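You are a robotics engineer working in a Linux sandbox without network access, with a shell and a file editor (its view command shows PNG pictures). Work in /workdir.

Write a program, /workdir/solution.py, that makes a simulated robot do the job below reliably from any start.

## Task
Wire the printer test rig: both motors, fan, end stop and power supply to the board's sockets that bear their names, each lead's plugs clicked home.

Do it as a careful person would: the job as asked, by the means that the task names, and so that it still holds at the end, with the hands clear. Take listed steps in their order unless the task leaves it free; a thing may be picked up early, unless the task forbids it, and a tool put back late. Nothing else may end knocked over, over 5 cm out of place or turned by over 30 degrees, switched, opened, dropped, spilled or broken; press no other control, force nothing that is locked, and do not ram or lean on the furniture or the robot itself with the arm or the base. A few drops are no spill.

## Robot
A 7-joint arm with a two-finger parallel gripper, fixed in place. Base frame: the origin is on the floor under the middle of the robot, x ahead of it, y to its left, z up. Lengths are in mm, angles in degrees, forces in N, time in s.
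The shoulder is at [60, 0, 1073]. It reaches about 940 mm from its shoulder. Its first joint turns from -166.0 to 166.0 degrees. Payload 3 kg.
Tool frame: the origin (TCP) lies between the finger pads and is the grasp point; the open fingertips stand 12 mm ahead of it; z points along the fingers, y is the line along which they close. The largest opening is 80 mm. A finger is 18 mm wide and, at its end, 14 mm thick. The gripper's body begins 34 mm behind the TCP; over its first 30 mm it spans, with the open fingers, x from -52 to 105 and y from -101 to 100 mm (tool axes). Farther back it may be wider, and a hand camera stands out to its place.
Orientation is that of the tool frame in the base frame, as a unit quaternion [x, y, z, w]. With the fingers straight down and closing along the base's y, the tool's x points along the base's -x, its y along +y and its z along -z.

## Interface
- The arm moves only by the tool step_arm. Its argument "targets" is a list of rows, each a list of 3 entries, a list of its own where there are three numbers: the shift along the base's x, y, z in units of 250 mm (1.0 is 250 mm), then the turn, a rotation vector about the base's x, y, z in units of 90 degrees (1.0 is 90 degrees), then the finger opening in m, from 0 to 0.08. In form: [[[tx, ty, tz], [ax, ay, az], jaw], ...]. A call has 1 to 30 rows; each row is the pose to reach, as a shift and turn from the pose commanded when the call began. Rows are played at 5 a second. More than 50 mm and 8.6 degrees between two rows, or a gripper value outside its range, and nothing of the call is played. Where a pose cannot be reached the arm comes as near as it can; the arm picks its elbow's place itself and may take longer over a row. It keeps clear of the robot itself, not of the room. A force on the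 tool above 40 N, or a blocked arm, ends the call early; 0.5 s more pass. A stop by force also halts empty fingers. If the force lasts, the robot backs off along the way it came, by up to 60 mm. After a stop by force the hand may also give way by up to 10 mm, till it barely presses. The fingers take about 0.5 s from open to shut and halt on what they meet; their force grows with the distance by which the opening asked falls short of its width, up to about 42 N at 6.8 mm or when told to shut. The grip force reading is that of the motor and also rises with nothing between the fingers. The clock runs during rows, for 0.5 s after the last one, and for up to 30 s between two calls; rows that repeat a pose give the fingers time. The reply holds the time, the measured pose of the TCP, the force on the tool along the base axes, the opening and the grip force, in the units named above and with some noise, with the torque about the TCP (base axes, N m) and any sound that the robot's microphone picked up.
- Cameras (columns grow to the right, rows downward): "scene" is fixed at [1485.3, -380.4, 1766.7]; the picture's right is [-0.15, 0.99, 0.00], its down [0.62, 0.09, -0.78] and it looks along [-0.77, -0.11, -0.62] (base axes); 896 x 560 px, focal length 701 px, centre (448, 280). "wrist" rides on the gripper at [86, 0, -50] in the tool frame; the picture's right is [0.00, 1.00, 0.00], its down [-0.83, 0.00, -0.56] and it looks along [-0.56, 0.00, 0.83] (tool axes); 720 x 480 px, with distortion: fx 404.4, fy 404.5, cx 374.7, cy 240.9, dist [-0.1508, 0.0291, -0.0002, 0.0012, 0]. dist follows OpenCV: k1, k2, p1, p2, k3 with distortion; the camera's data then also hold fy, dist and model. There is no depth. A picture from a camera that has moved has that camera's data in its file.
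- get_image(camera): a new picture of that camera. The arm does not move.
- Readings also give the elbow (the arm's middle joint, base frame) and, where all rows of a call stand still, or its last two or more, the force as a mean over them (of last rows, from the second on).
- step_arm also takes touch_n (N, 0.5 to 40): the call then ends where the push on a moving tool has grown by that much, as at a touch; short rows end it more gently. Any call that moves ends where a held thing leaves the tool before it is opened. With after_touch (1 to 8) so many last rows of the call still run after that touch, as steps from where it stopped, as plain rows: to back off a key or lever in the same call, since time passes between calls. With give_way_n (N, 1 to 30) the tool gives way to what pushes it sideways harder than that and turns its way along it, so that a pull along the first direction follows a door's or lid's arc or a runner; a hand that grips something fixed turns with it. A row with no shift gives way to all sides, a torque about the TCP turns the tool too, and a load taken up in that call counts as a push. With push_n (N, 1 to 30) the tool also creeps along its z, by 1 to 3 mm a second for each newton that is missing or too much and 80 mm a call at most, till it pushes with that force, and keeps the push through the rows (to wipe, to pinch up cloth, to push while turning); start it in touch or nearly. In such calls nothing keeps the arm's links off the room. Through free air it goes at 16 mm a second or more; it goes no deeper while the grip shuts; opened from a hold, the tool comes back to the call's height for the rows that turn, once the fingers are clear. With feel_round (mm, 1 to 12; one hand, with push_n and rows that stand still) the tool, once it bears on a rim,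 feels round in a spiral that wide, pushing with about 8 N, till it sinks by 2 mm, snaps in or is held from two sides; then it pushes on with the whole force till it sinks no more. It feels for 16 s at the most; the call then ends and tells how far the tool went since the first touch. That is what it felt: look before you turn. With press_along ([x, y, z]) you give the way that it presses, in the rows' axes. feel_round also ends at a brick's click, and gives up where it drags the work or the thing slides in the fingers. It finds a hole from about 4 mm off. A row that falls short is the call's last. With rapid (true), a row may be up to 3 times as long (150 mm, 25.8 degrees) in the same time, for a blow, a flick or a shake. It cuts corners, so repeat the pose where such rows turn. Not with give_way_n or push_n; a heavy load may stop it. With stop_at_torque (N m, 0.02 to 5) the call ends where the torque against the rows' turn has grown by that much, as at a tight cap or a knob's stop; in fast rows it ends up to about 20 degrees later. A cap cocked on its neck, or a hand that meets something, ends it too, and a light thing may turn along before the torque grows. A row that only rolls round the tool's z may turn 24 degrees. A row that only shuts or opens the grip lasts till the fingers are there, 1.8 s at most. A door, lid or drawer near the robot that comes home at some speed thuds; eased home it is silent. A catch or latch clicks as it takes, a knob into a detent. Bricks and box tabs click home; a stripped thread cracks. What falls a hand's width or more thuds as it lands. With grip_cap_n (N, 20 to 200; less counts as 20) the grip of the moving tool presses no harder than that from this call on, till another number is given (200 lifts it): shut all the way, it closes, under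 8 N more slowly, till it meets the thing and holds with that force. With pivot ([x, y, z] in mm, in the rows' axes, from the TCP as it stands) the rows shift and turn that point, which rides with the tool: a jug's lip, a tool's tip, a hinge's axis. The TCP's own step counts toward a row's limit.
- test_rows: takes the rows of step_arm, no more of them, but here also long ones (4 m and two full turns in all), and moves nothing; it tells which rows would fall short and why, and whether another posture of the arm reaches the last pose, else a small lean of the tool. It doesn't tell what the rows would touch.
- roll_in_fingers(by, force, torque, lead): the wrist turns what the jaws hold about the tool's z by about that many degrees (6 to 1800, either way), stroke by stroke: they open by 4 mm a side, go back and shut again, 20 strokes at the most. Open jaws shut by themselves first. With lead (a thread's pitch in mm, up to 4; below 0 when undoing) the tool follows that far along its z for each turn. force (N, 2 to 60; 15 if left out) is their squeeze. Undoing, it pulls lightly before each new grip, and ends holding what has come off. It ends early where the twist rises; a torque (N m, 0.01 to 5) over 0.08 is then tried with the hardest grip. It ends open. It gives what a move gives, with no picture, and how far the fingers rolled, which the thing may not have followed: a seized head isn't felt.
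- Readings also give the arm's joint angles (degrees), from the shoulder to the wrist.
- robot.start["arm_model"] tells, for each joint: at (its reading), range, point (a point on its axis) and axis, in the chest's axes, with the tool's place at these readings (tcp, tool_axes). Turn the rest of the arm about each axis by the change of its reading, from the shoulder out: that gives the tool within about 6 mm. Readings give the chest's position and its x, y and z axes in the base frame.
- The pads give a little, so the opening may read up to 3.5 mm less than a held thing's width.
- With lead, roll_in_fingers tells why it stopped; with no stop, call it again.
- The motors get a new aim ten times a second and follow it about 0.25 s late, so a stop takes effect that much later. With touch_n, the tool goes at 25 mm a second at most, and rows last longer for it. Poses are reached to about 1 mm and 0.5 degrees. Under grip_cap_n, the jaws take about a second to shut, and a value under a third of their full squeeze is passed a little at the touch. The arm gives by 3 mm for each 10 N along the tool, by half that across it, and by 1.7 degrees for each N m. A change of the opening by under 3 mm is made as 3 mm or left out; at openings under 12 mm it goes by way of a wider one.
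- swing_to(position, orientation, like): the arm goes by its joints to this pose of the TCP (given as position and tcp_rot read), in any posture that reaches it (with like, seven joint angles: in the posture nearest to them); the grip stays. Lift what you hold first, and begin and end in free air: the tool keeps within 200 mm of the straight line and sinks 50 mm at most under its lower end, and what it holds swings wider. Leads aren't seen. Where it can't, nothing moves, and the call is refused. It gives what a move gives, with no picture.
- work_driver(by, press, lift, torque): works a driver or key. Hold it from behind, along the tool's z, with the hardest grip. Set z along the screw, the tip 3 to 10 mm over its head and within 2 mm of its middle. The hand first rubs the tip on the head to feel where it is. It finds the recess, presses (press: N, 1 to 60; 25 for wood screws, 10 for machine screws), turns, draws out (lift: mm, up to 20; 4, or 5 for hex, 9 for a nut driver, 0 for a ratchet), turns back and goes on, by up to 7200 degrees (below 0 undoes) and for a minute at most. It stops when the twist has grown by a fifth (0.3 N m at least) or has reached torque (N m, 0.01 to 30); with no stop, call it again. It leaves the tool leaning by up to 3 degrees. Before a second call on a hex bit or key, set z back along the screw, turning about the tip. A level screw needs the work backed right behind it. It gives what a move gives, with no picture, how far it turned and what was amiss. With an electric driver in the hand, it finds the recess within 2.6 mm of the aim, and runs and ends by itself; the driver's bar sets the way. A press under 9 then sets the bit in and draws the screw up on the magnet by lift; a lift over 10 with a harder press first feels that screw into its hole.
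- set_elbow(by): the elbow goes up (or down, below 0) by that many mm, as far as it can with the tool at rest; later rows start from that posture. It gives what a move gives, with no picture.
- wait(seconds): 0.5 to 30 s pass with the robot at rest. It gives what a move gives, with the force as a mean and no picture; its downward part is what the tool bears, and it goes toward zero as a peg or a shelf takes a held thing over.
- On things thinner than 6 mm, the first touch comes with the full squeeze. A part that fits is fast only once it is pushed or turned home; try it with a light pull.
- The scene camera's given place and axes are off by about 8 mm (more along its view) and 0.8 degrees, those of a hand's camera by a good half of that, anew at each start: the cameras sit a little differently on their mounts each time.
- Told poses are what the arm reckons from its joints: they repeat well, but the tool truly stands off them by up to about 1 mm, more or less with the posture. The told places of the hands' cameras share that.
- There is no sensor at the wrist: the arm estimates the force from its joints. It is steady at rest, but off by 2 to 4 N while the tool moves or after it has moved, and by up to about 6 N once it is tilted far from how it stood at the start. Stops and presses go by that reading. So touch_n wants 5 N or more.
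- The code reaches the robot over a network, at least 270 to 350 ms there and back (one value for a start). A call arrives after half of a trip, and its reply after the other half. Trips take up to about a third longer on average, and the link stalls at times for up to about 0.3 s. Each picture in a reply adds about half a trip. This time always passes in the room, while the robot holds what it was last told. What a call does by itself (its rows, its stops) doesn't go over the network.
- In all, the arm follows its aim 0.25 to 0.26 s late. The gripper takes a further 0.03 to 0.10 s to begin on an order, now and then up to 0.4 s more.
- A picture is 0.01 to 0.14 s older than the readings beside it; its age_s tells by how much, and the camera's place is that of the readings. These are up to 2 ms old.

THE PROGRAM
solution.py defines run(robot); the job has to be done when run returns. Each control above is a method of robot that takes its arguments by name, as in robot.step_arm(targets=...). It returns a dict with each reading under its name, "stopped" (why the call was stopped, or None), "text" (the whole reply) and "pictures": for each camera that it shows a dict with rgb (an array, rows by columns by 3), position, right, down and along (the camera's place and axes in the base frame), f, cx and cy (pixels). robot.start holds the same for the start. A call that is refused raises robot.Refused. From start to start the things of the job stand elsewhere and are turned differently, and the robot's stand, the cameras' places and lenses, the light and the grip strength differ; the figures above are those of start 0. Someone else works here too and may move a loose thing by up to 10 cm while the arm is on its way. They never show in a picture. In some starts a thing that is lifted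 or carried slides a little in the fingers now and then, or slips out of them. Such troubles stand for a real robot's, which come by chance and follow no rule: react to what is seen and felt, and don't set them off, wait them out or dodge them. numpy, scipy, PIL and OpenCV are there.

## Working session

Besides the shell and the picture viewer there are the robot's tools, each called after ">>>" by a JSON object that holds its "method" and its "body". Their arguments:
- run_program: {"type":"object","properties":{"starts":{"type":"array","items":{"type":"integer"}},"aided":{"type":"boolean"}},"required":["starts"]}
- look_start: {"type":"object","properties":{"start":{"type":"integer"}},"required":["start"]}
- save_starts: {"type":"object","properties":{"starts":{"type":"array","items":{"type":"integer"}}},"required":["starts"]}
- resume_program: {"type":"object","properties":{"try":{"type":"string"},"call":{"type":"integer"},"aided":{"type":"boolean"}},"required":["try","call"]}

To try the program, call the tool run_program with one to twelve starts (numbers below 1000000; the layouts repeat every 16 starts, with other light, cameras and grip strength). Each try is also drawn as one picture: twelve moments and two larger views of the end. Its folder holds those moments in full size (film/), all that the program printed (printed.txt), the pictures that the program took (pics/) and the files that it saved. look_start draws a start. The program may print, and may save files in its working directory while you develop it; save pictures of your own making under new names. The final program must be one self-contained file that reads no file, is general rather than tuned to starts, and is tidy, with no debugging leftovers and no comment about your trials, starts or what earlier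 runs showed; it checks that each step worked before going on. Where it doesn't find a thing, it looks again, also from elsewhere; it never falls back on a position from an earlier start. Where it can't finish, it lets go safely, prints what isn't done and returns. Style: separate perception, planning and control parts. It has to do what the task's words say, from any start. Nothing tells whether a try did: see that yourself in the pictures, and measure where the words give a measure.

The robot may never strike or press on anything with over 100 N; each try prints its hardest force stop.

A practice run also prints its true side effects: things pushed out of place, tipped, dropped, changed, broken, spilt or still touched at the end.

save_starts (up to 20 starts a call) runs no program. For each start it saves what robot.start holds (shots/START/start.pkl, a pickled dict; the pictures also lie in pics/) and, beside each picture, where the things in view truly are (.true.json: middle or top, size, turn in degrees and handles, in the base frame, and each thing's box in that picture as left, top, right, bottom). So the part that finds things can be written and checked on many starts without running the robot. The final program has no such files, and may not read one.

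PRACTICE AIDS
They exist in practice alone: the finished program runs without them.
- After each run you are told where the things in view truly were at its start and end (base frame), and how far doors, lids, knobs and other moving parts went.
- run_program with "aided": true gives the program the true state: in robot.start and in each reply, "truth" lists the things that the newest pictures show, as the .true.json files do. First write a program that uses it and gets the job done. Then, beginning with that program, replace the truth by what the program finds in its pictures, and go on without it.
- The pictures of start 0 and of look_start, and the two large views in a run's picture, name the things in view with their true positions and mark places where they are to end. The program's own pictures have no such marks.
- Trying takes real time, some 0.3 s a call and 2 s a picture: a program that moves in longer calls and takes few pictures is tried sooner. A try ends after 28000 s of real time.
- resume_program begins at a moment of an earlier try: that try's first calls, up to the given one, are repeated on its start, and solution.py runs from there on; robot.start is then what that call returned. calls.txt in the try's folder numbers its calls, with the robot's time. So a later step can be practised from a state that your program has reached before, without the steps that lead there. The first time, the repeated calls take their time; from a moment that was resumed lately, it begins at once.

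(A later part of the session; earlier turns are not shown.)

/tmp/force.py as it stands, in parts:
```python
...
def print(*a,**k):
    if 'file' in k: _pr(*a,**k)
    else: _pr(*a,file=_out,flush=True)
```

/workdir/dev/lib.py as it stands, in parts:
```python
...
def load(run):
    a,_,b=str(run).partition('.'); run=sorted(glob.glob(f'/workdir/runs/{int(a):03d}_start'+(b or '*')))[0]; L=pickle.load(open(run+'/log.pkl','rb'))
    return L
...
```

>>> {"method": "run_program", "body": {"starts": [1032,1033,1035,1036,1037,1038,1039,1040,1041,1042,1043,1044]}}

```text
start 1032: the program ran to its end; ended at 1134 s after 596 calls; force stops 0; side effects: none; picture: runs/088_start1032/film.png
truly, at the start (base frame, mm): green motor lead middle [737.0, 262.0, 883.0]; green plug middle [664.0, 238.0, 885.0], turned -54.0 degrees; green plug middle [692.0, 199.0, 885.0], turned -54.0 degrees; red fan lead middle [653.0, 131.0, 883.0]; red plug middle [587.0, 169.0, 885.0], turned -102.0 degrees; red plug middle [577.0, 123.0, 885.0], turned -102.0 degrees; yellow power lead middle [637.0, -337.0, 883.0]; yellow plug middle [562.0, -318.0, 885.0], turned -87.0 degrees; yellow plug middle [565.0, -366.0, 885.0], turned -87.0 degrees; white switch lead middle [591.0, -422.0, 883.0]; white plug middle [515.0, -415.0, 885.0], turned -77.0 degrees; white plug middle [526.0, -462.0, 885.0], turned -77.0 degrees; blue motor lead middle [639.0, -550.0, 883.0]; blue plug middle [571.0, -515.0, 885.0], turned -99.0 degrees; blue plug middle [563.0, -563.0, 885.0], turned -99.0 degrees
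truly, at the end (base frame, mm): green motor lead middle [629.0, -96.0, 957.0]; green plug middle [646.0, -143.0, 950.0], turned -89.0 degrees; green plug middle [563.0, -73.0, 915.0], turned -91.0 degrees; red fan lead middle [614.0, -145.0, 953.0]; red plug middle [625.0, -209.0, 914.0], turned -90.0 degrees; red plug middle [563.0, -105.0, 915.0], turned -91.0 degrees; yellow power lead middle [554.0, -9.0, 972.0]; yellow plug middle [563.0, -39.0, 915.0], turned -90.0 degrees; yellow plug middle [582.0, 28.0, 940.0], turned 90.0 degrees; white switch lead middle [600.0, -196.0, 960.0]; white plug middle [563.0, -138.0, 915.0], turned -90.0 degrees; white plug middle [561.0, -233.0, 914.0], turned -90.0 degrees; blue motor lead middle [613.0, -122.0, 957.0]; blue plug middle [646.0, -64.0, 950.0], turned -90.0 degrees; blue plug middle [563.0, -172.0, 915.0], turned 90.0 degrees; frame corner screw middle [770.0, -228.0, 902.0], turned to 0.0 degrees (shut 0.0, open 1440.0)
truly, parts that move: frame corner screw turns from 0 (shut) to 1440 (open) degrees: 0 at the start, 0 to 0 on the way, 0 at the end
All ten plugs have clicked home.

start 1033: the program ran to its end; ended at 1603 s after 862 calls; force stops 1, the hardest at 40 N; side effects: none; picture: runs/088_start1033/film.png
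truly, at the start (base frame, mm): green motor lead middle [709.0, 219.0, 883.0]; green plug middle [633.0, 229.0, 885.0], turned -80.0 degrees; green plug middle [642.0, 182.0, 885.0], turned -80.0 degrees; red fan lead middle [626.0, 108.0, 883.0]; red plug middle [570.0, 160.0, 885.0], turned -115.0 degrees; red plug middle [550.0, 116.0, 885.0], turned -115.0 degrees; yellow power lead middle [603.0, -334.0, 883.0]; yellow plug middle [526.0, -332.0, 885.0], turned -74.0 degrees; yellow plug middle [539.0, -378.0, 885.0], turned -74.0 degrees; white switch lead middle [696.0, -405.0, 883.0]; white plug middle [620.0, -392.0, 885.0], turned -82.0 degrees; white plug middle [627.0, -440.0, 885.0], turned -82.0 degrees; blue motor lead middle [725.0, -535.0, 883.0]; blue plug middle [659.0, -497.0, 885.0], turned -102.0 degrees; blue plug middle [649.0, -544.0, 885.0], turned -102.0 degrees; frame corner screw middle [770.0, -228.0, 902.0], turned to 0.0 degrees (shut 0.0, open 1440.0)
truly, at the end (base frame, mm): green motor lead middle [630.0, -99.0, 951.0]; green plug middle [646.0, -143.0, 950.0], turned -90.0 degrees; green plug middle [563.0, -72.0, 915.0], turned -91.0 degrees; red fan lead middle [605.0, -171.0, 951.0]; red plug middle [563.0, -105.0, 915.0], turned 90.0 degrees; red plug middle [626.0, -209.0, 914.0], turned -90.0 degrees; yellow power lead middle [577.0, 35.0, 946.0]; yellow plug middle [564.0, -39.0, 915.0], turned -90.0 degrees; yellow plug middle [581.0, 28.0, 940.0], turned -90.0 degrees; white switch lead middle [579.0, -186.0, 982.0]; white plug middle [563.0, -138.0, 915.0], turned -90.0 degrees; white plug middle [562.0, -234.0, 914.0], turned -90.0 degrees; blue motor lead middle [615.0, -121.0, 957.0]; blue plug middle [646.0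, -63.0, 950.0], turned -91.0 degrees; blue plug middle [564.0, -172.0, 915.0], turned 91.0 degrees; frame corner screw middle [770.0, -228.0, 902.0], turned to 0.0 degrees (shut 0.0, open 1440.0)
truly, parts that move: frame corner screw turns from 0 (shut) to 1440 (open) degrees: 0 at the start, 0 to 0 on the way, 0 at the end
fan lead: the plug can not be stood up as it is held
fan lead: the plug can not be stood up as it is held
fan lead: the plug has slid in the fingers
end stop lead: the plug can not be stood up as it is held
power lead: the plug has slid back between the pads
power lead: while putting it down, a pose is out of reach
power lead: the fingers did not close squarely on the plug
power lead: the fingers did not close squarely on the plug
All ten plugs have clicked home.

start 1035: the program ran to its end; ended at 1380 s after 738 calls; force stops 0; side effects: none; picture: runs/088_start1035/film.png
truly, at the start (base frame, mm): green motor lead middle [764.0, 354.0, 883.0]; green plug middle [704.0, 402.0, 885.0], turned -111.0 degrees; green plug middle [687.0, 358.0, 885.0], turned -111.0 degrees; red fan lead middle [697.0, 300.0, 883.0]; red plug middle [622.0, 314.0, 885.0], turned -82.0 degrees; red plug middle [629.0, 266.0, 885.0], turned -82.0 degrees; yellow power lead middle [681.0, -181.0, 883.0]; yellow plug middle [607.0, -160.0, 885.0], turned -88.0 degrees; yellow plug middle [609.0, -208.0, 885.0], turned -88.0 degrees; white switch lead middle [693.0, -256.0, 883.0]; white plug middle [617.0, -267.0, 885.0], turned -63.0 degrees; white plug middle [639.0, -310.0, 885.0], turned -63.0 degrees; blue motor lead middle [759.0, -401.0, 883.0]; blue plug middle [694.0, -361.0, 885.0], turned -104.0 degrees; blue plug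 middle [683.0, -407.0, 885.0], turned -104.0 degrees
truly, at the end (base frame, mm): green motor lead middle [680.0, 45.0, 946.0]; green plug middle [695.0, 7.0, 950.0], turned -90.0 degrees; green plug middle [613.0, 77.0, 915.0], turned -91.0 degrees; red fan lead middle [649.0, -22.0, 945.0]; red plug middle [676.0, -59.0, 914.0], turned 90.0 degrees; red plug middle [613.0, 46.0, 915.0], turned 91.0 degrees; yellow power lead middle [604.0, 145.0, 974.0]; yellow plug middle [612.0, 111.0, 915.0], turned -90.0 degrees; yellow plug middle [633.0, 178.0, 940.0], turned 90.0 degrees; white switch lead middle [645.0, -42.0, 970.0]; white plug middle [612.0, 12.0, 915.0], turned -90.0 degrees; white plug middle [613.0, -83.0, 914.0], turned -90.0 degrees; blue motor lead middle [666.0, 27.0, 959.0]; blue plug middle [696.0, 87.0, 950.0], turned -90.0 degrees; blue plug middle [613.0, -22.0, 915.0], turned 91.0 degrees; frame corner screw middle [820.0, -78.0, 902.0], turned to 0.0 degrees (shut 0.0, open 1440.0)
truly, parts that move: frame corner screw turns from 0 (shut) to 1440 (open) degrees: 0 at the start, 0 to 0 on the way, 0 at the end
fan lead: the plug can not be stood up as it is held
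fan lead: it has come out of board FAN
fan lead: no loose plug was found
fan lead: the plug can not go in as it is held
All ten plugs have clicked home.

start 1036: the program ran to its end; ended at 1028 s after 557 calls; force stops 0; side effects: none; picture: runs/088_start1036/film.png
truly, at the start (base frame, mm): green motor lead middle [592.0, 453.0, 883.0]; green plug middle [517.0, 468.0, 885.0], turned -84.0 degrees; green plug middle [522.0, 421.0, 885.0], turned -84.0 degrees; red fan lead middle [670.0, 309.0, 883.0]; red plug middle [616.0, 364.0, 885.0], turned -118.0 degrees; red plug middle [594.0, 321.0, 885.0], turned -118.0 degrees; yellow power lead middle [607.0, -143.0, 883.0]; yellow plug middle [540.0, -106.0, 885.0], turned -101.0 degrees; yellow plug middle [531.0, -153.0, 885.0], turned -101.0 degrees; white switch lead middle [748.0, -223.0, 883.0]; white plug middle [672.0, -210.0, 885.0], turned -82.0 degrees; white plug middle [679.0, -257.0, 885.0], turned -82.0 degrees; blue motor lead middle [750.0, -308.0, 883.0]; blue plug middle [674.0, -300.0, 885.0], turned -78.0 degrees; blue plug middle [684.0, -347.0, 885.0], turned -78.0 degrees; glass wash jar middle [790.0, 120.0, 925.0], turned -90.0 degrees
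truly, at the end (base frame, mm): green motor lead middle [630.0, 101.0, 952.0]; green plug middle [646.0, 57.0, 950.0], turned -90.0 degrees; green plug middle [563.0, 128.0, 915.0], turned -91.0 degrees; red fan lead middle [615.0, 57.0, 953.0]; red plug middle [626.0, -9.0, 914.0], turned -90.0 degrees; red plug middle [563.0, 95.0, 915.0], turned -91.0 degrees; yellow power lead middle [558.0, 187.0, 972.0]; yellow plug middle [564.0, 161.0, 915.0], turned -90.0 degrees; yellow plug middle [582.0, 228.0, 940.0], turned 90.0 degrees; white switch lead middle [587.0, 24.0, 936.0]; white plug middle [564.0, 62.0, 915.0], turned -90.0 degrees; white plug middle [562.0, -34.0, 914.0], turned 91.0 degrees; blue motor lead middle [616.0, 79.0, 958.0]; blue plug middle [646.0, 137.0, 950.0], turned -91.0 degrees; blue plug middle [563.0, 29.0, 915.0], turned 90.0 degrees; frame corner screw middle [770.0, -28.0, 902.0], turned to 0.0 degrees (shut 0.0, open 1440.0)
truly, parts that move: frame corner screw turns from 0 (shut) to 1440 (open) degrees: 0 at the start, 0 to 0 on the way, 0 at the end
All ten plugs have clicked home.

start 1037: the program ran to its end; ended at 1285 s after 677 calls; force stops 0; side effects: none; picture: runs/088_start1037/film.png
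truly, at the start (base frame, mm): green motor lead middle [748.0, 412.0, 883.0]; green plug middle [671.0, 410.0, 885.0], turned -70.0 degrees; green plug middle [687.0, 365.0, 885.0], turned -70.0 degrees; red fan lead middle [776.0, 268.0, 883.0]; red plug middle [703.0, 293.0, 885.0], turned -91.0 degrees; red plug middle [703.0, 245.0, 885.0], turned -91.0 degrees; yellow power lead middle [635.0, -220.0, 883.0]; yellow plug middle [564.0, -192.0, 885.0], turned -94.0 degrees; yellow plug middle [561.0, -240.0, 885.0], turned -94.0 degrees; white switch lead middle [658.0, -323.0, 883.0]; white plug middle [604.0, -308.0, 885.0], turned -118.0 degrees; white plug middle [582.0, -351.0, 885.0], turned -118.0 degrees; blue motor lead middle [717.0, -401.0, 883.0]; blue plug middle [665.0, -345.0, 886.0], turned -119.0 degrees; blue plug middle [642.0, -387.0, 885.0], turned -119.0 degrees
truly, at the end (base frame, mm): green motor lead middle [681.0, 49.0, 947.0]; green plug middle [696.0, 7.0, 950.0], turned -90.0 degrees; green plug middle [613.0, 78.0, 915.0], turned -90.0 degrees; red fan lead middle [669.0, 7.0, 944.0]; red plug middle [677.0, -59.0, 914.0], turned -89.0 degrees; red plug middle [614.0, 45.0, 915.0], turned -90.0 degrees; yellow power lead middle [607.0, 139.0, 972.0]; yellow plug middle [613.0, 111.0, 915.0], turned -90.0 degrees; yellow plug middle [633.0, 178.0, 940.0], turned 90.0 degrees; white switch lead middle [650.0, -14.0, 949.0]; white plug middle [614.0, 12.0, 915.0], turned -90.0 degrees; white plug middle [613.0, -83.0, 914.0], turned -90.0 degrees; blue motor lead middle [667.0, 45.0, 944.0]; blue plug middle [694.0, 87.0, 950.0], turned -90.0 degrees; blue plug middle [613.0, -21.0, 915.0], turned -91.0 degrees; frame corner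 screw middle [820.0, -78.0, 902.0], turned to 0.0 degrees (shut 0.0, open 1440.0)
truly, parts that move: frame corner screw turns from 0 (shut) to 1440 (open) degrees: 0 at the start, 0 to 0 on the way, 0 at the end
X motor lead: stopped in row 2: the held thing left the tool; the commanded pose is now the measured one
X motor lead: no plug can be gripped where it lies
X motor lead: the fingers did not close squarely on the plug
All ten plugs have clicked home.

start 1038: the program ran to its end; ended at 1100 s after 577 calls; force stops 0; side effects: none; picture: runs/088_start1038/film.png
truly, at the start (base frame, mm): green motor lead middle [780.0, 416.0, 883.0]; green plug middle [710.0, 448.0, 885.0], turned -96.0 degrees; green plug middle [705.0, 400.0, 885.0], turned -96.0 degrees; red fan lead middle [815.0, 330.0, 883.0]; red plug middle [743.0, 357.0, 885.0], turned -92.0 degrees; red plug middle [742.0, 309.0, 885.0], turned -92.0 degrees; yellow power lead middle [750.0, -186.0, 883.0]; yellow plug middle [680.0, -153.0, 885.0], turned -97.0 degrees; yellow plug middle [674.0, -201.0, 885.0], turned -97.0 degrees; white switch lead middle [885.0, -230.0, 883.0]; white plug middle [814.0, -205.0, 885.0], turned -90.0 degrees; white plug middle [810.0, -252.0, 885.0], turned -92.0 degrees; blue motor lead middle [770.0, -316.0, 883.0]; blue plug middle [697.0, -339.0, 885.0], turned -54.0 degrees; blue plug middle [725.0, -378.0, 885.0], turned -54.0 degrees
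truly, at the end (base frame, mm): green motor lead middle [780.0, 97.0, 948.0]; green plug middle [796.0, 57.0, 950.0], turned -90.0 degrees; green plug middle [713.0, 128.0, 915.0], turned -90.0 degrees; red fan lead middle [765.0, 57.0, 972.0]; red plug middle [776.0, -9.0, 914.0], turned 90.0 degrees; red plug middle [713.0, 95.0, 915.0], turned -91.0 degrees; yellow power lead middle [729.0, 176.0, 980.0]; yellow plug middle [713.0, 161.0, 915.0], turned -90.0 degrees; yellow plug middle [732.0, 228.0, 940.0], turned 90.0 degrees; white switch lead middle [739.0, 27.0, 934.0]; white plug middle [713.0, 62.0, 915.0], turned -90.0 degrees; white plug middle [712.0, -33.0, 914.0], turned 91.0 degrees; blue motor lead middle [762.0, 77.0, 965.0]; blue plug middle [796.0, 137.0, 950.0], turned -90.0 degrees; blue plug middle [713.0, 29.0, 915.0], turned 91.0 degrees; frame corner screw middle [920.0, -28.0, 902.0], turned to 0.0 degrees (shut 0.0, open 1440.0)
truly, parts that move: frame corner screw turns from 0 (shut) to 1440 (open) degrees: 0 at the start, 0 to 0 on the way, 0 at the end
All ten plugs have clicked home.

start 1039: the program ran to its end; ended at 1035 s after 548 calls; force stops 0; side effects: none; picture: runs/088_start1039/film.png
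truly, at the start (base frame, mm): green motor lead middle [731.0, 333.0, 883.0]; green plug middle [655.0, 337.0, 885.0], turned -75.0 degrees; green plug middle [667.0, 291.0, 885.0], turned -75.0 degrees; red fan lead middle [649.0, 212.0, 883.0]; red plug middle [600.0, 271.0, 885.0], turned -122.0 degrees; red plug middle [575.0, 231.0, 885.0], turned -123.0 degrees; yellow power lead middle [677.0, -259.0, 883.0]; yellow plug middle [601.0, -246.0, 885.0], turned -82.0 degrees; yellow plug middle [608.0, -293.0, 885.0], turned -82.0 degrees; white switch lead middle [752.0, -376.0, 883.0]; white plug middle [689.0, -333.0, 885.0], turned -106.0 degrees; white plug middle [675.0, -379.0, 885.0], turned -106.0 degrees; blue motor lead middle [686.0, -502.0, 883.0]; blue plug middle [626.0, -455.0, 885.0], turned -110.0 degrees; blue plug middle [609.0, -500.0, 885.0], turned -110.0 degrees
truly, at the end (base frame, mm): green motor lead middle [682.0, -6.0, 946.0]; green plug middle [697.0, -43.0, 950.0], turned -90.0 degrees; green plug middle [613.0, 28.0, 915.0], turned -90.0 degrees; red fan lead middle [667.0, -44.0, 956.0]; red plug middle [677.0, -109.0, 914.0], turned -89.0 degrees; red plug middle [614.0, -5.0, 915.0], turned -91.0 degrees; yellow power lead middle [606.0, 88.0, 972.0]; yellow plug middle [613.0, 61.0, 915.0], turned -89.0 degrees; yellow plug middle [632.0, 128.0, 939.0], turned 90.0 degrees; white switch lead middle [639.0, -74.0, 936.0]; white plug middle [615.0, -38.0, 916.0], turned -90.0 degrees; white plug middle [612.0, -133.0, 914.0], turned 90.0 degrees; blue motor lead middle [666.0, -22.0, 959.0]; blue plug middle [696.0, 37.0, 950.0], turned -90.0 degrees; blue plug middle [614.0, -71.0, 915.0], turned 90.0 degrees; frame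 corner screw middle [820.0, -128.0, 902.0], turned to 0.0 degrees (shut 0.0, open 1440.0)
truly, parts that move: frame corner screw turns from 0 (shut) to 1440 (open) degrees: 0 at the start, 0 to 0 on the way, 0 at the end
All ten plugs have clicked home.

start 1040: the program ran to its end; ended at 1043 s after 564 calls; force stops 1, the hardest at 40 N; side effects: none; picture: runs/088_start1040/film.png
truly, at the start (base frame, mm): green motor lead middle [735.0, -179.0, 884.0]; green plug middle [744.0, -102.0, 885.0], turned -169.0 degrees; green plug middle [697.0, -113.0, 885.0], turned -169.0 degrees; red fan lead middle [728.0, -249.0, 883.0]; red plug middle [679.0, -190.0, 886.0], turned -121.0 degrees; red plug middle [655.0, -231.0, 885.0], turned -124.0 degrees; yellow power lead middle [422.0, -678.0, 883.0]; yellow plug middle [401.0, -604.0, 885.0], turned -146.0 degrees; yellow plug middle [361.0, -631.0, 885.0], turned -146.0 degrees; white switch lead middle [317.0, -638.0, 883.0]; white plug middle [259.0, -582.0, 885.0], turned -106.0 degrees; white plug middle [246.0, -628.0, 885.0], turned -106.0 degrees; blue motor lead middle [208.0, -751.0, 883.0]; blue plug middle [192.0, -676.0, 885.0], turned -150.0 degrees; blue plug middle [151.0, -700.0, 885.0], turned -150.0 degrees
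truly, at the end (base frame, mm): green motor lead middle [534.0, -418.0, 953.0]; green plug middle [524.0, -343.0, 915.0], turned -135.0 degrees; green plug middle [533.0, -452.0, 949.0], turned 45.0 degrees; red fan lead middle [508.0, -433.0, 963.0]; red plug middle [472.0, -484.0, 914.0], turned -135.0 degrees; red plug middle [501.0, -366.0, 915.0], turned -136.0 degrees; yellow power lead middle [565.0, -289.0, 975.0]; yellow plug middle [547.0, -319.0, 915.0], turned -135.0 degrees; yellow plug middle [609.0, -286.0, 940.0], turned 45.0 degrees; white switch lead middle [457.0, -458.0, 963.0]; white plug middle [478.0, -390.0, 915.0], turned -135.0 degrees; white plug middle [410.0, -456.0, 914.0], turned -135.0 degrees; blue motor lead middle [524.0, -415.0, 959.0]; blue plug middle [589.0, -395.0, 950.0], turned -135.0 degrees; blue plug middle [454.0, -413.0, 915.0], turned 45.0 degrees; frame corner screw middle [560.0, -600.0, 902.0], turned to 0.0 degrees (shut 0.0, open 1440.0)
truly, parts that move: frame corner screw turns from 0 (shut) to 1440 (open) degrees: 0 at the start, 0 to 0 on the way, 0 at the end
All ten plugs have clicked home.

start 1041: the program ran to its end; ended at 1327 s after 692 calls; force stops 0; side effects: none; picture: runs/088_start1041/film.png
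truly, at the start (base frame, mm): green motor lead middle [880.0, 287.0, 883.0]; green plug middle [817.0, 332.0, 885.0], turned -108.0 degrees; green plug middle [803.0, 286.0, 885.0], turned -108.0 degrees; red fan lead middle [808.0, 249.0, 883.0]; red plug middle [737.0, 283.0, 885.0], turned -93.0 degrees; red plug middle [734.0, 235.0, 885.0], turned -93.0 degrees; yellow power lead middle [745.0, -272.0, 883.0]; yellow plug middle [690.0, -255.0, 885.0], turned -116.0 degrees; yellow plug middle [669.0, -298.0, 885.0], turned -116.0 degrees; white switch lead middle [845.0, -304.0, 883.0]; white plug middle [770.0, -289.0, 885.0], turned -84.0 degrees; white plug middle [775.0, -336.0, 885.0], turned -84.0 degrees; blue motor lead middle [745.0, -406.0, 883.0]; blue plug middle [669.0, -415.0, 885.0], turned -65.0 degrees; blue plug middle [689.0, -459.0, 885.0], turned -65.0 degrees
truly, at the end (base frame, mm): green motor lead middle [779.0, -7.0, 946.0]; green plug middle [795.0, -43.0, 950.0], turned -90.0 degrees; green plug middle [713.0, 28.0, 915.0], turned -90.0 degrees; red fan lead middle [766.0, -46.0, 953.0]; red plug middle [776.0, -109.0, 914.0], turned -90.0 degrees; red plug middle [713.0, -5.0, 915.0], turned -90.0 degrees; yellow power lead middle [750.0, 95.0, 951.0]; yellow plug middle [713.0, 61.0, 915.0], turned -90.0 degrees; yellow plug middle [732.0, 128.0, 940.0], turned 90.0 degrees; white switch lead middle [721.0, -94.0, 980.0]; white plug middle [714.0, -38.0, 915.0], turned -90.0 degrees; white plug middle [710.0, -133.0, 914.0], turned 90.0 degrees; blue motor lead middle [764.0, -22.0, 957.0]; blue plug middle [796.0, 37.0, 950.0], turned -90.0 degrees; blue plug middle [713.0, -71.0, 915.0], turned 91.0 degrees; frame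 corner screw middle [920.0, -128.0, 902.0], turned to 0.0 degrees (shut 0.0, open 1440.0)
truly, parts that move: frame corner screw turns from 0 (shut) to 1440 (open) degrees: 0 at the start, 0 to 0 on the way, 0 at the end
fan lead: the plug has slid in the fingers
power lead: the plug did not click home
All ten plugs have clicked home.

start 1042: the program ran to its end; ended at 1038 s after 547 calls; force stops 0; side effects: none; picture: runs/088_start1042/film.png
truly, at the start (base frame, mm): green motor lead middle [703.0, 289.0, 883.0]; green plug middle [645.0, 339.0, 885.0], turned -113.0 degrees; green plug middle [626.0, 295.0, 885.0], turned -113.0 degrees; red fan lead middle [780.0, 237.0, 883.0]; red plug middle [714.0, 276.0, 886.0], turned -103.0 degrees; red plug middle [704.0, 229.0, 885.0], turned -102.0 degrees; yellow power lead middle [755.0, -280.0, 884.0]; yellow plug middle [686.0, -241.0, 885.0], turned -104.0 degrees; yellow plug middle [681.0, -293.0, 886.0], turned -101.0 degrees; white switch lead middle [718.0, -339.0, 883.0]; white plug middle [641.0, -335.0, 885.0], turned -76.0 degrees; white plug middle [653.0, -381.0, 885.0], turned -76.0 degrees; blue motor lead middle [729.0, -425.0, 883.0]; blue plug middle [652.0, -421.0, 885.0], turned -75.0 degrees; blue plug middle [665.0, -467.0, 885.0], turned -75.0 degrees
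truly, at the end (base frame, mm): green motor lead middle [681.0, -12.0, 942.0]; green plug middle [696.0, -43.0, 950.0], turned -90.0 degrees; green plug middle [613.0, 28.0, 915.0], turned -91.0 degrees; red fan lead middle [666.0, -47.0, 951.0]; red plug middle [676.0, -109.0, 914.0], turned -91.0 degrees; red plug middle [613.0, -5.0, 915.0], turned -91.0 degrees; yellow power lead middle [605.0, 91.0, 974.0]; yellow plug middle [613.0, 61.0, 915.0], turned -90.0 degrees; yellow plug middle [632.0, 128.0, 940.0], turned 90.0 degrees; white switch lead middle [637.0, -76.0, 936.0]; white plug middle [614.0, -38.0, 915.0], turned -90.0 degrees; white plug middle [612.0, -134.0, 914.0], turned 90.0 degrees; blue motor lead middle [664.0, -20.0, 955.0]; blue plug middle [696.0, 37.0, 950.0], turned -91.0 degrees; blue plug middle [613.0, -71.0, 915.0], turned 90.0 degrees; frame corner screw middle [820.0, -128.0, 902.0], turned to 0.0 degrees (shut 0.0, open 1440.0)
truly, parts that move: frame corner screw turns from 0 (shut) to 1440 (open) degrees: 0 at the start, 0 to 0 on the way, 0 at the end
All ten plugs have clicked home.

start 1043: the program ran to its end; ended at 1112 s after 600 calls; force stops 0; side effects: none; picture: runs/088_start1043/film.png
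truly, at the start (base frame, mm): green motor lead middle [831.0, 220.0, 883.0]; green plug middle [758.0, 245.0, 885.0], turned -91.0 degrees; green plug middle [757.0, 197.0, 885.0], turned -91.0 degrees; red fan lead middle [720.0, 156.0, 883.0]; red plug middle [646.0, 174.0, 885.0], turned -85.0 degrees; red plug middle [650.0, 126.0, 885.0], turned -85.0 degrees; yellow power lead middle [747.0, -349.0, 883.0]; yellow plug middle [676.0, -318.0, 885.0], turned -97.0 degrees; yellow plug middle [673.0, -366.0, 885.0], turned -96.0 degrees; white switch lead middle [805.0, -394.0, 884.0]; white plug middle [728.0, -386.0, 886.0], turned -78.0 degrees; white plug middle [739.0, -434.0, 885.0], turned -76.0 degrees; blue motor lead middle [689.0, -555.0, 883.0]; blue plug middle [616.0, -533.0, 885.0], turned -89.0 degrees; blue plug middle [617.0, -581.0, 885.0], turned -89.0 degrees
truly, at the end (base frame, mm): green motor lead middle [724.0, -105.0, 951.0]; green plug middle [663.0, -73.0, 915.0], turned -90.0 degrees; green plug middle [745.0, -139.0, 951.0], turned 90.0 degrees; red fan lead middle [717.0, -142.0, 953.0]; red plug middle [726.0, -209.0, 914.0], turned -90.0 degrees; red plug middle [664.0, -105.0, 915.0], turned -91.0 degrees; yellow power lead middle [656.0, -10.0, 973.0]; yellow plug middle [663.0, -39.0, 915.0], turned -90.0 degrees; yellow plug middle [682.0, 28.0, 939.0], turned 89.0 degrees; white switch lead middle [675.0, -192.0, 983.0]; white plug middle [663.0, -138.0, 915.0], turned -90.0 degrees; white plug middle [662.0, -233.0, 914.0], turned -90.0 degrees; blue motor lead middle [706.0, -117.0, 955.0]; blue plug middle [746.0, -63.0, 950.0], turned -91.0 degrees; blue plug middle [664.0, -171.0, 915.0], turned 89.0 degrees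; frame corner screw middle [870.0, -228.0, 902.0], turned to 0.0 degrees (shut 0.0, open 1440.0)
truly, parts that move: frame corner screw turns from 0 (shut) to 1440 (open) degrees: 0 at the start, 0 to 0 on the way, 0 at the end
All ten plugs have clicked home.

start 1044: the program ran to its end; ended at 1121 s after 592 calls; force stops 0; side effects: none; picture: runs/088_start1044/film.png
truly, at the start (base frame, mm): green motor lead middle [614.0, 295.0, 883.0]; green plug middle [559.0, 349.0, 885.0], turned -117.0 degrees; green plug middle [538.0, 307.0, 885.0], turned -117.0 degrees; red fan lead middle [613.0, 216.0, 883.0]; red plug middle [547.0, 255.0, 885.0], turned -103.0 degrees; red plug middle [536.0, 208.0, 885.0], turned -103.0 degrees; yellow power lead middle [556.0, -276.0, 883.0]; yellow plug middle [481.0, -259.0, 885.0], turned -85.0 degrees; yellow plug middle [485.0, -306.0, 885.0], turned -85.0 degrees; white switch lead middle [629.0, -308.0, 883.0]; white plug middle [553.0, -319.0, 885.0], turned -64.0 degrees; white plug middle [573.0, -362.0, 885.0], turned -64.0 degrees; blue motor lead middle [630.0, -462.0, 883.0]; blue plug middle [570.0, -415.0, 885.0], turned -110.0 degrees; blue plug middle [553.0, -460.0, 885.0], turned -110.0 degrees; wire brush middle [740.0, 240.0, 900.0], turned -87.0 degrees
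truly, at the end (base frame, mm): green motor lead middle [583.0, -4.0, 946.0]; green plug middle [597.0, -43.0, 950.0], turned -90.0 degrees; green plug middle [513.0, 28.0, 915.0], turned -91.0 degrees; red fan lead middle [564.0, -45.0, 958.0]; red plug middle [577.0, -109.0, 914.0], turned -90.0 degrees; red plug middle [513.0, -5.0, 915.0], turned -91.0 degrees; yellow power lead middle [509.0, 89.0, 975.0]; yellow plug middle [514.0, 61.0, 915.0], turned -90.0 degrees; yellow plug middle [533.0, 128.0, 940.0], turned 90.0 degrees; white switch lead middle [551.0, -94.0, 963.0]; white plug middle [513.0, -38.0, 915.0], turned -90.0 degrees; white plug middle [514.0, -133.0, 914.0], turned -90.0 degrees; blue motor lead middle [565.0, -22.0, 963.0]; blue plug middle [596.0, 37.0, 950.0], turned -90.0 degrees; blue plug middle [513.0, -71.0, 915.0], turned 90.0 degrees; frame corner screw middle [720.0, -128.0, 902.0], turned to 0.0 degrees (shut 0.0, open 1440.0)
truly, parts that move: frame corner screw turns from 0 (shut) to 1440 (open) degrees: 0 at the start, 0 to 0 on the way, 0 at the end
All ten plugs have clicked home.
```

```bash
cd /workdir && ls runs/088_start1043 && ls runs/088_start1043/pics | grep png | wc -l && ls runs/088_start1043/pics | grep png | tail -30 && grep -n -i "click" runs/088_start1043/calls.txt | head -30; cat dev/pics.py; ls runs/088_start1043/film
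```

```text
calls.txt
film
film.png
pics
printed.txt
solution.py
108
461_wrist.png
474_wrist.png
483_wrist.png
486_wrist.png
491_wrist.png
515_wrist.png
517_wrist.png
519_wrist.png
521_wrist.png
526_wrist.png
535_wrist.png
539_wrist.png
557_wrist.png
559_wrist.png
561_wrist.png
563_wrist.png
569_wrist.png
581_wrist.png
584_wrist.png
588_wrist.png
606_wrist.png
608_wrist.png
610_wrist.png
612_wrist.png
617_wrist.png
629_wrist.png
633_wrist.png
651_wrist.png
653_wrist.png
655_wrist.png
# pics.py RUNDIR cols scale call...
import sys,cv2,numpy as np,glob
d=sys.argv[1]; cols=int(sys.argv[2]); sc=float(sys.argv[3]); ims=[]
fs=sorted(glob.glob(f'/workdir/runs/{d}/pics/*wrist.png'),key=lambda f:int(f.split('/')[-1].split('_')[0]))
for a in sys.argv[4:]:
    f=fs[int(a)]; im=cv2.resize(cv2.imread(f),None,fx=sc,fy=sc,interpolation=cv2.INTER_AREA); cv2.putText(im,a+' '+f.split('/')[-1],(3,14),0,.5,(0,255,255)); ims.append(im)
while len(ims)%cols: ims.append(ims[0]*0)
cv2.imwrite('/workdir/v/a.png',np.vstack([np.hstack(ims[i:i+cols]) for i in range(0,len(ims),cols)]))
00_0s.png
01_51s.png
02_86s.png
03_127s.png
04_178s.png
05_249s.png
06_356s.png
07_502s.png
08_698s.png
09_820s.png
10_958s.png
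11_1112s.png
```

View /workdir/runs/088_start1043/film.png

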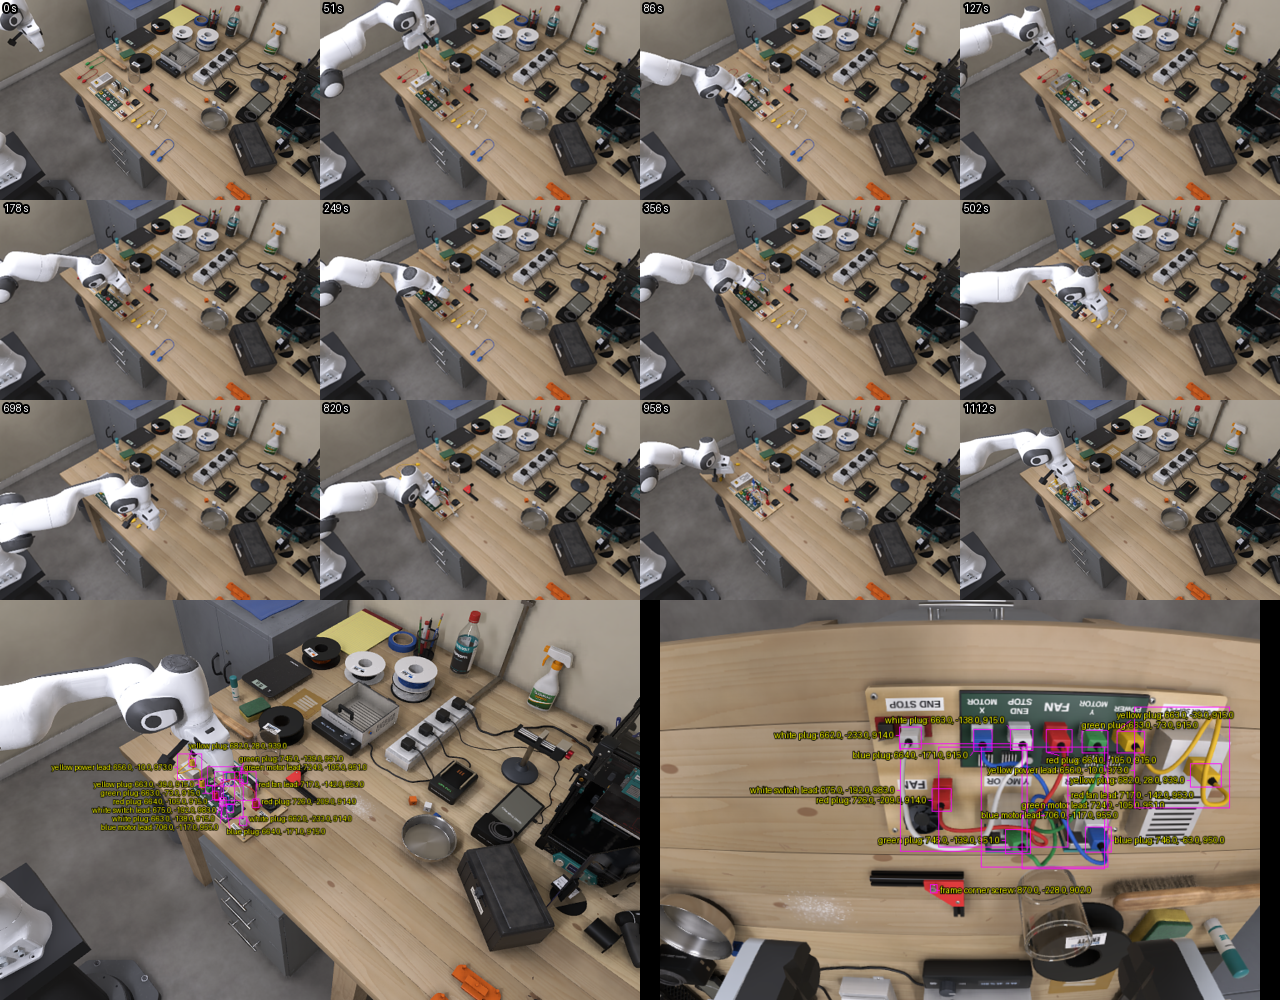

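```bash
cd /workdir && python3 - <<'E'
import cv2,numpy as np,glob
fs=sorted(glob.glob('runs/088_start1043/pics/*wrist.png'),key=lambda f:int(f.split('/')[-1].split('_')[0]))
print(len(fs),[ (i,f.split('/')[-1][:3]) for i,f in enumerate(fs)][:40])
E
python3 dev/pics.py 088_start1043 2 1.0 -1 -2 -3 -4; sed -n 1,5p runs/088_start1043/calls.txt; grep -c . runs/088_start1043/calls.txt
```

```text
107 [(0, '000'), (1, '002'), (2, '005'), (3, '007'), (4, '010'), (5, '012'), (6, '015'), (7, '017'), (8, '019'), (9, '022'), (10, '028'), (11, '032'), (12, '048'), (13, '053'), (14, '058'), (15, '083'), (16, '085'), (17, '088'), (18, '091'), (19, '096'), (20, '114'), (21, '119'), (22, '148'), (23, '151'), (24, '173'), (25, '175'), (26, '177'), (27, '179'), (28, '181'), (29, '183'), (30, '186'), (31, '191'), (32, '195'), (33, '209'), (34, '212'), (35, '217'), (36, '236'), (37, '238'), (38, '241'), (39, '243')]
1 4.2 s step_arm
2 4.6 s get_image
3 7.4 s step_arm
4 7.7 s get_image
5 10.6 s step_arm
600
```

View /workdir/v/a.png

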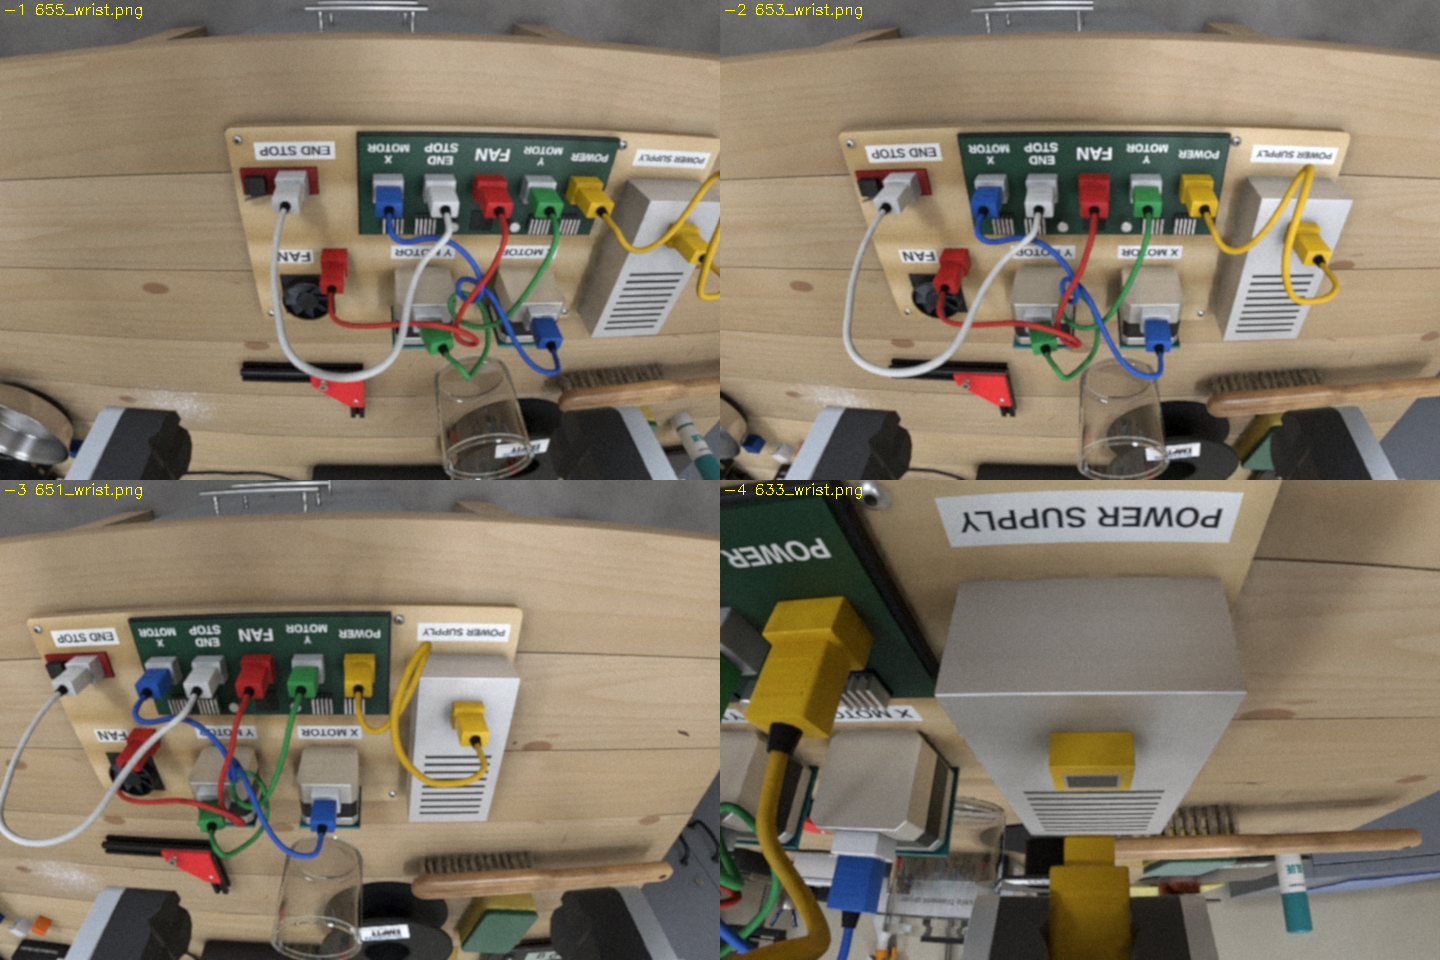

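```bash
cd /workdir && python3 dev/pics.py 088_start1043 4 0.55 21 22 23 24 25 26 27 28 29 30 33 35 36 37 38 39; cp v/a.png v/b.png; python3 - <<'E'
import cv2,numpy as np
a=[]
for f,(x,y) in (('655',(432,335)),('653',(325,340)),('651',(212,335))):
    im=cv2.imread(f'/workdir/runs/088_start1043/pics/{f}_wrist.png')
    a.append(cv2.resize(im[y-60:y+50,x-55:x+55],None,fx=4,fy=4,interpolation=cv2.INTER_CUBIC))
cv2.imwrite('/workdir/v/c.png',np.hstack(a))
E
```

```text
(no output)
```

View /workdir/v/b.png

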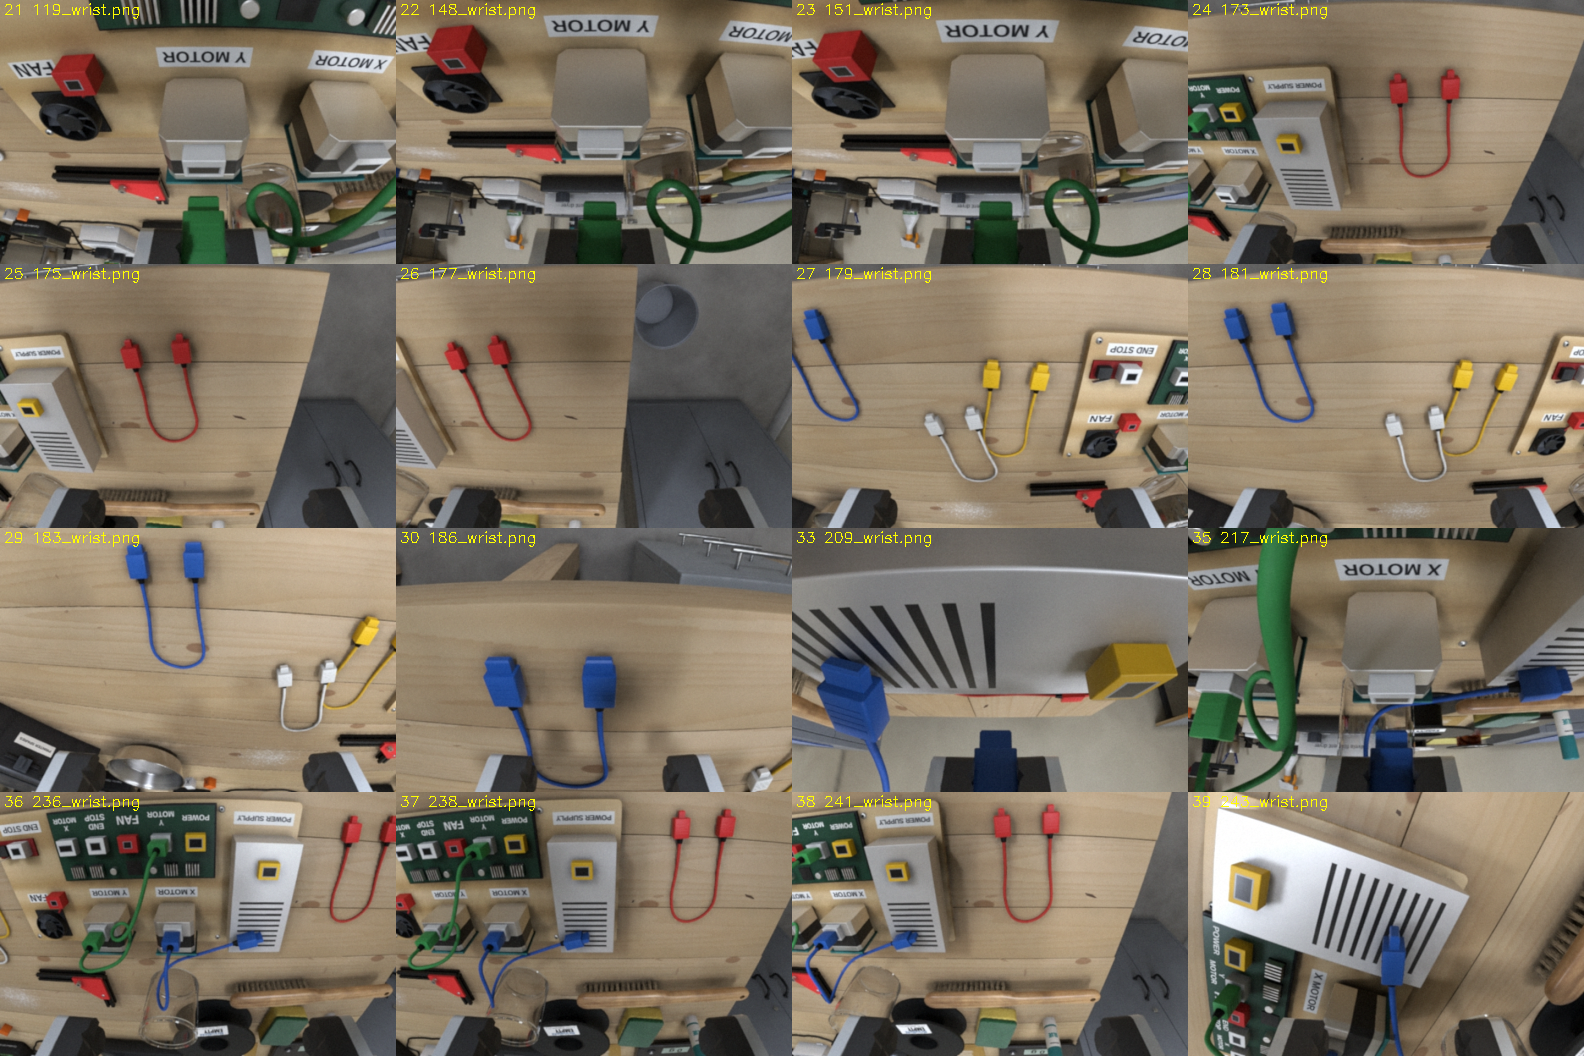

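View /workdir/v/c.png

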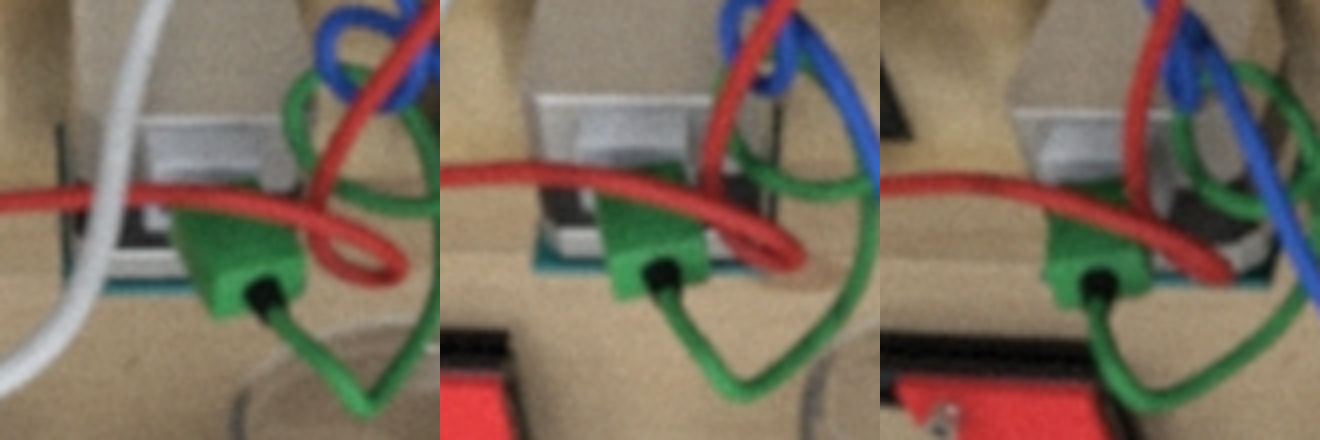

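```bash
cd /workdir && python3 - <<'E'
import cv2,numpy as np,glob,json
fs=sorted(glob.glob('runs/088_start1043/pics/*wrist.png'),key=lambda f:int(f.split('/')[-1].split('_')[0]))
j=json.load(open(fs[-1].replace('.png','.json'))); print(j)
out=[]
P=np.array([746,-143,950.])
for i,f in enumerate(fs):
    if i<33: continue
    j=json.load(open(f.replace('.png','.json')))
    d=P-np.array(j['position']); z=d@np.array(j['along'])
    if z<20: continue
    x=d@np.array(j['right'])/z; y=d@np.array(j['down'])/z
    r2=x*x+y*y
    if r2>1.2: continue
    k=j['dist']; s=1+k[0]*r2+k[1]*r2*r2
    f0=j.get('f',j.get('fx'))
    u=f0*x*s+j['cx']; v=f0*y*s+j['cy']
    if not(15<u<705 and 15<v<465): continue
    h=int(max(24,32*f0/z))
    im=cv2.imread(f); c=cv2.getRectSubPix(im,(2*h,2*h),(u,v)); c=cv2.resize(c,(190,190),interpolation=cv2.INTER_CUBIC)
    cv2.putText(c,f"{i} {f.split('/')[-1][:3]}",(3,14),0,.5,(0,255,255)); out.append(c)
cols=8
while len(out)%cols: out.append(out[0]*0)
cv2.imwrite('v/a.png',np.vstack([np.hstack(out[i:i+cols]) for i in range(0,len(out),cols)]))
E
```

```text
{'position': [533.3, -181.5, 1150.3], 'right': [-0.0011, 1.0, 0.0004], 'down': [0.8256, 0.0006, 0.5644], 'along': [0.5644, 0.0009, -0.8256], 'f': 404.4, 'cx': 374.7, 'cy': 240.9, 'fy': 404.5, 'dist': [-0.1508, 0.0291, -0.0002, 0.0012, 0], 'model': 'radial', 'age_s': 0.037}
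```

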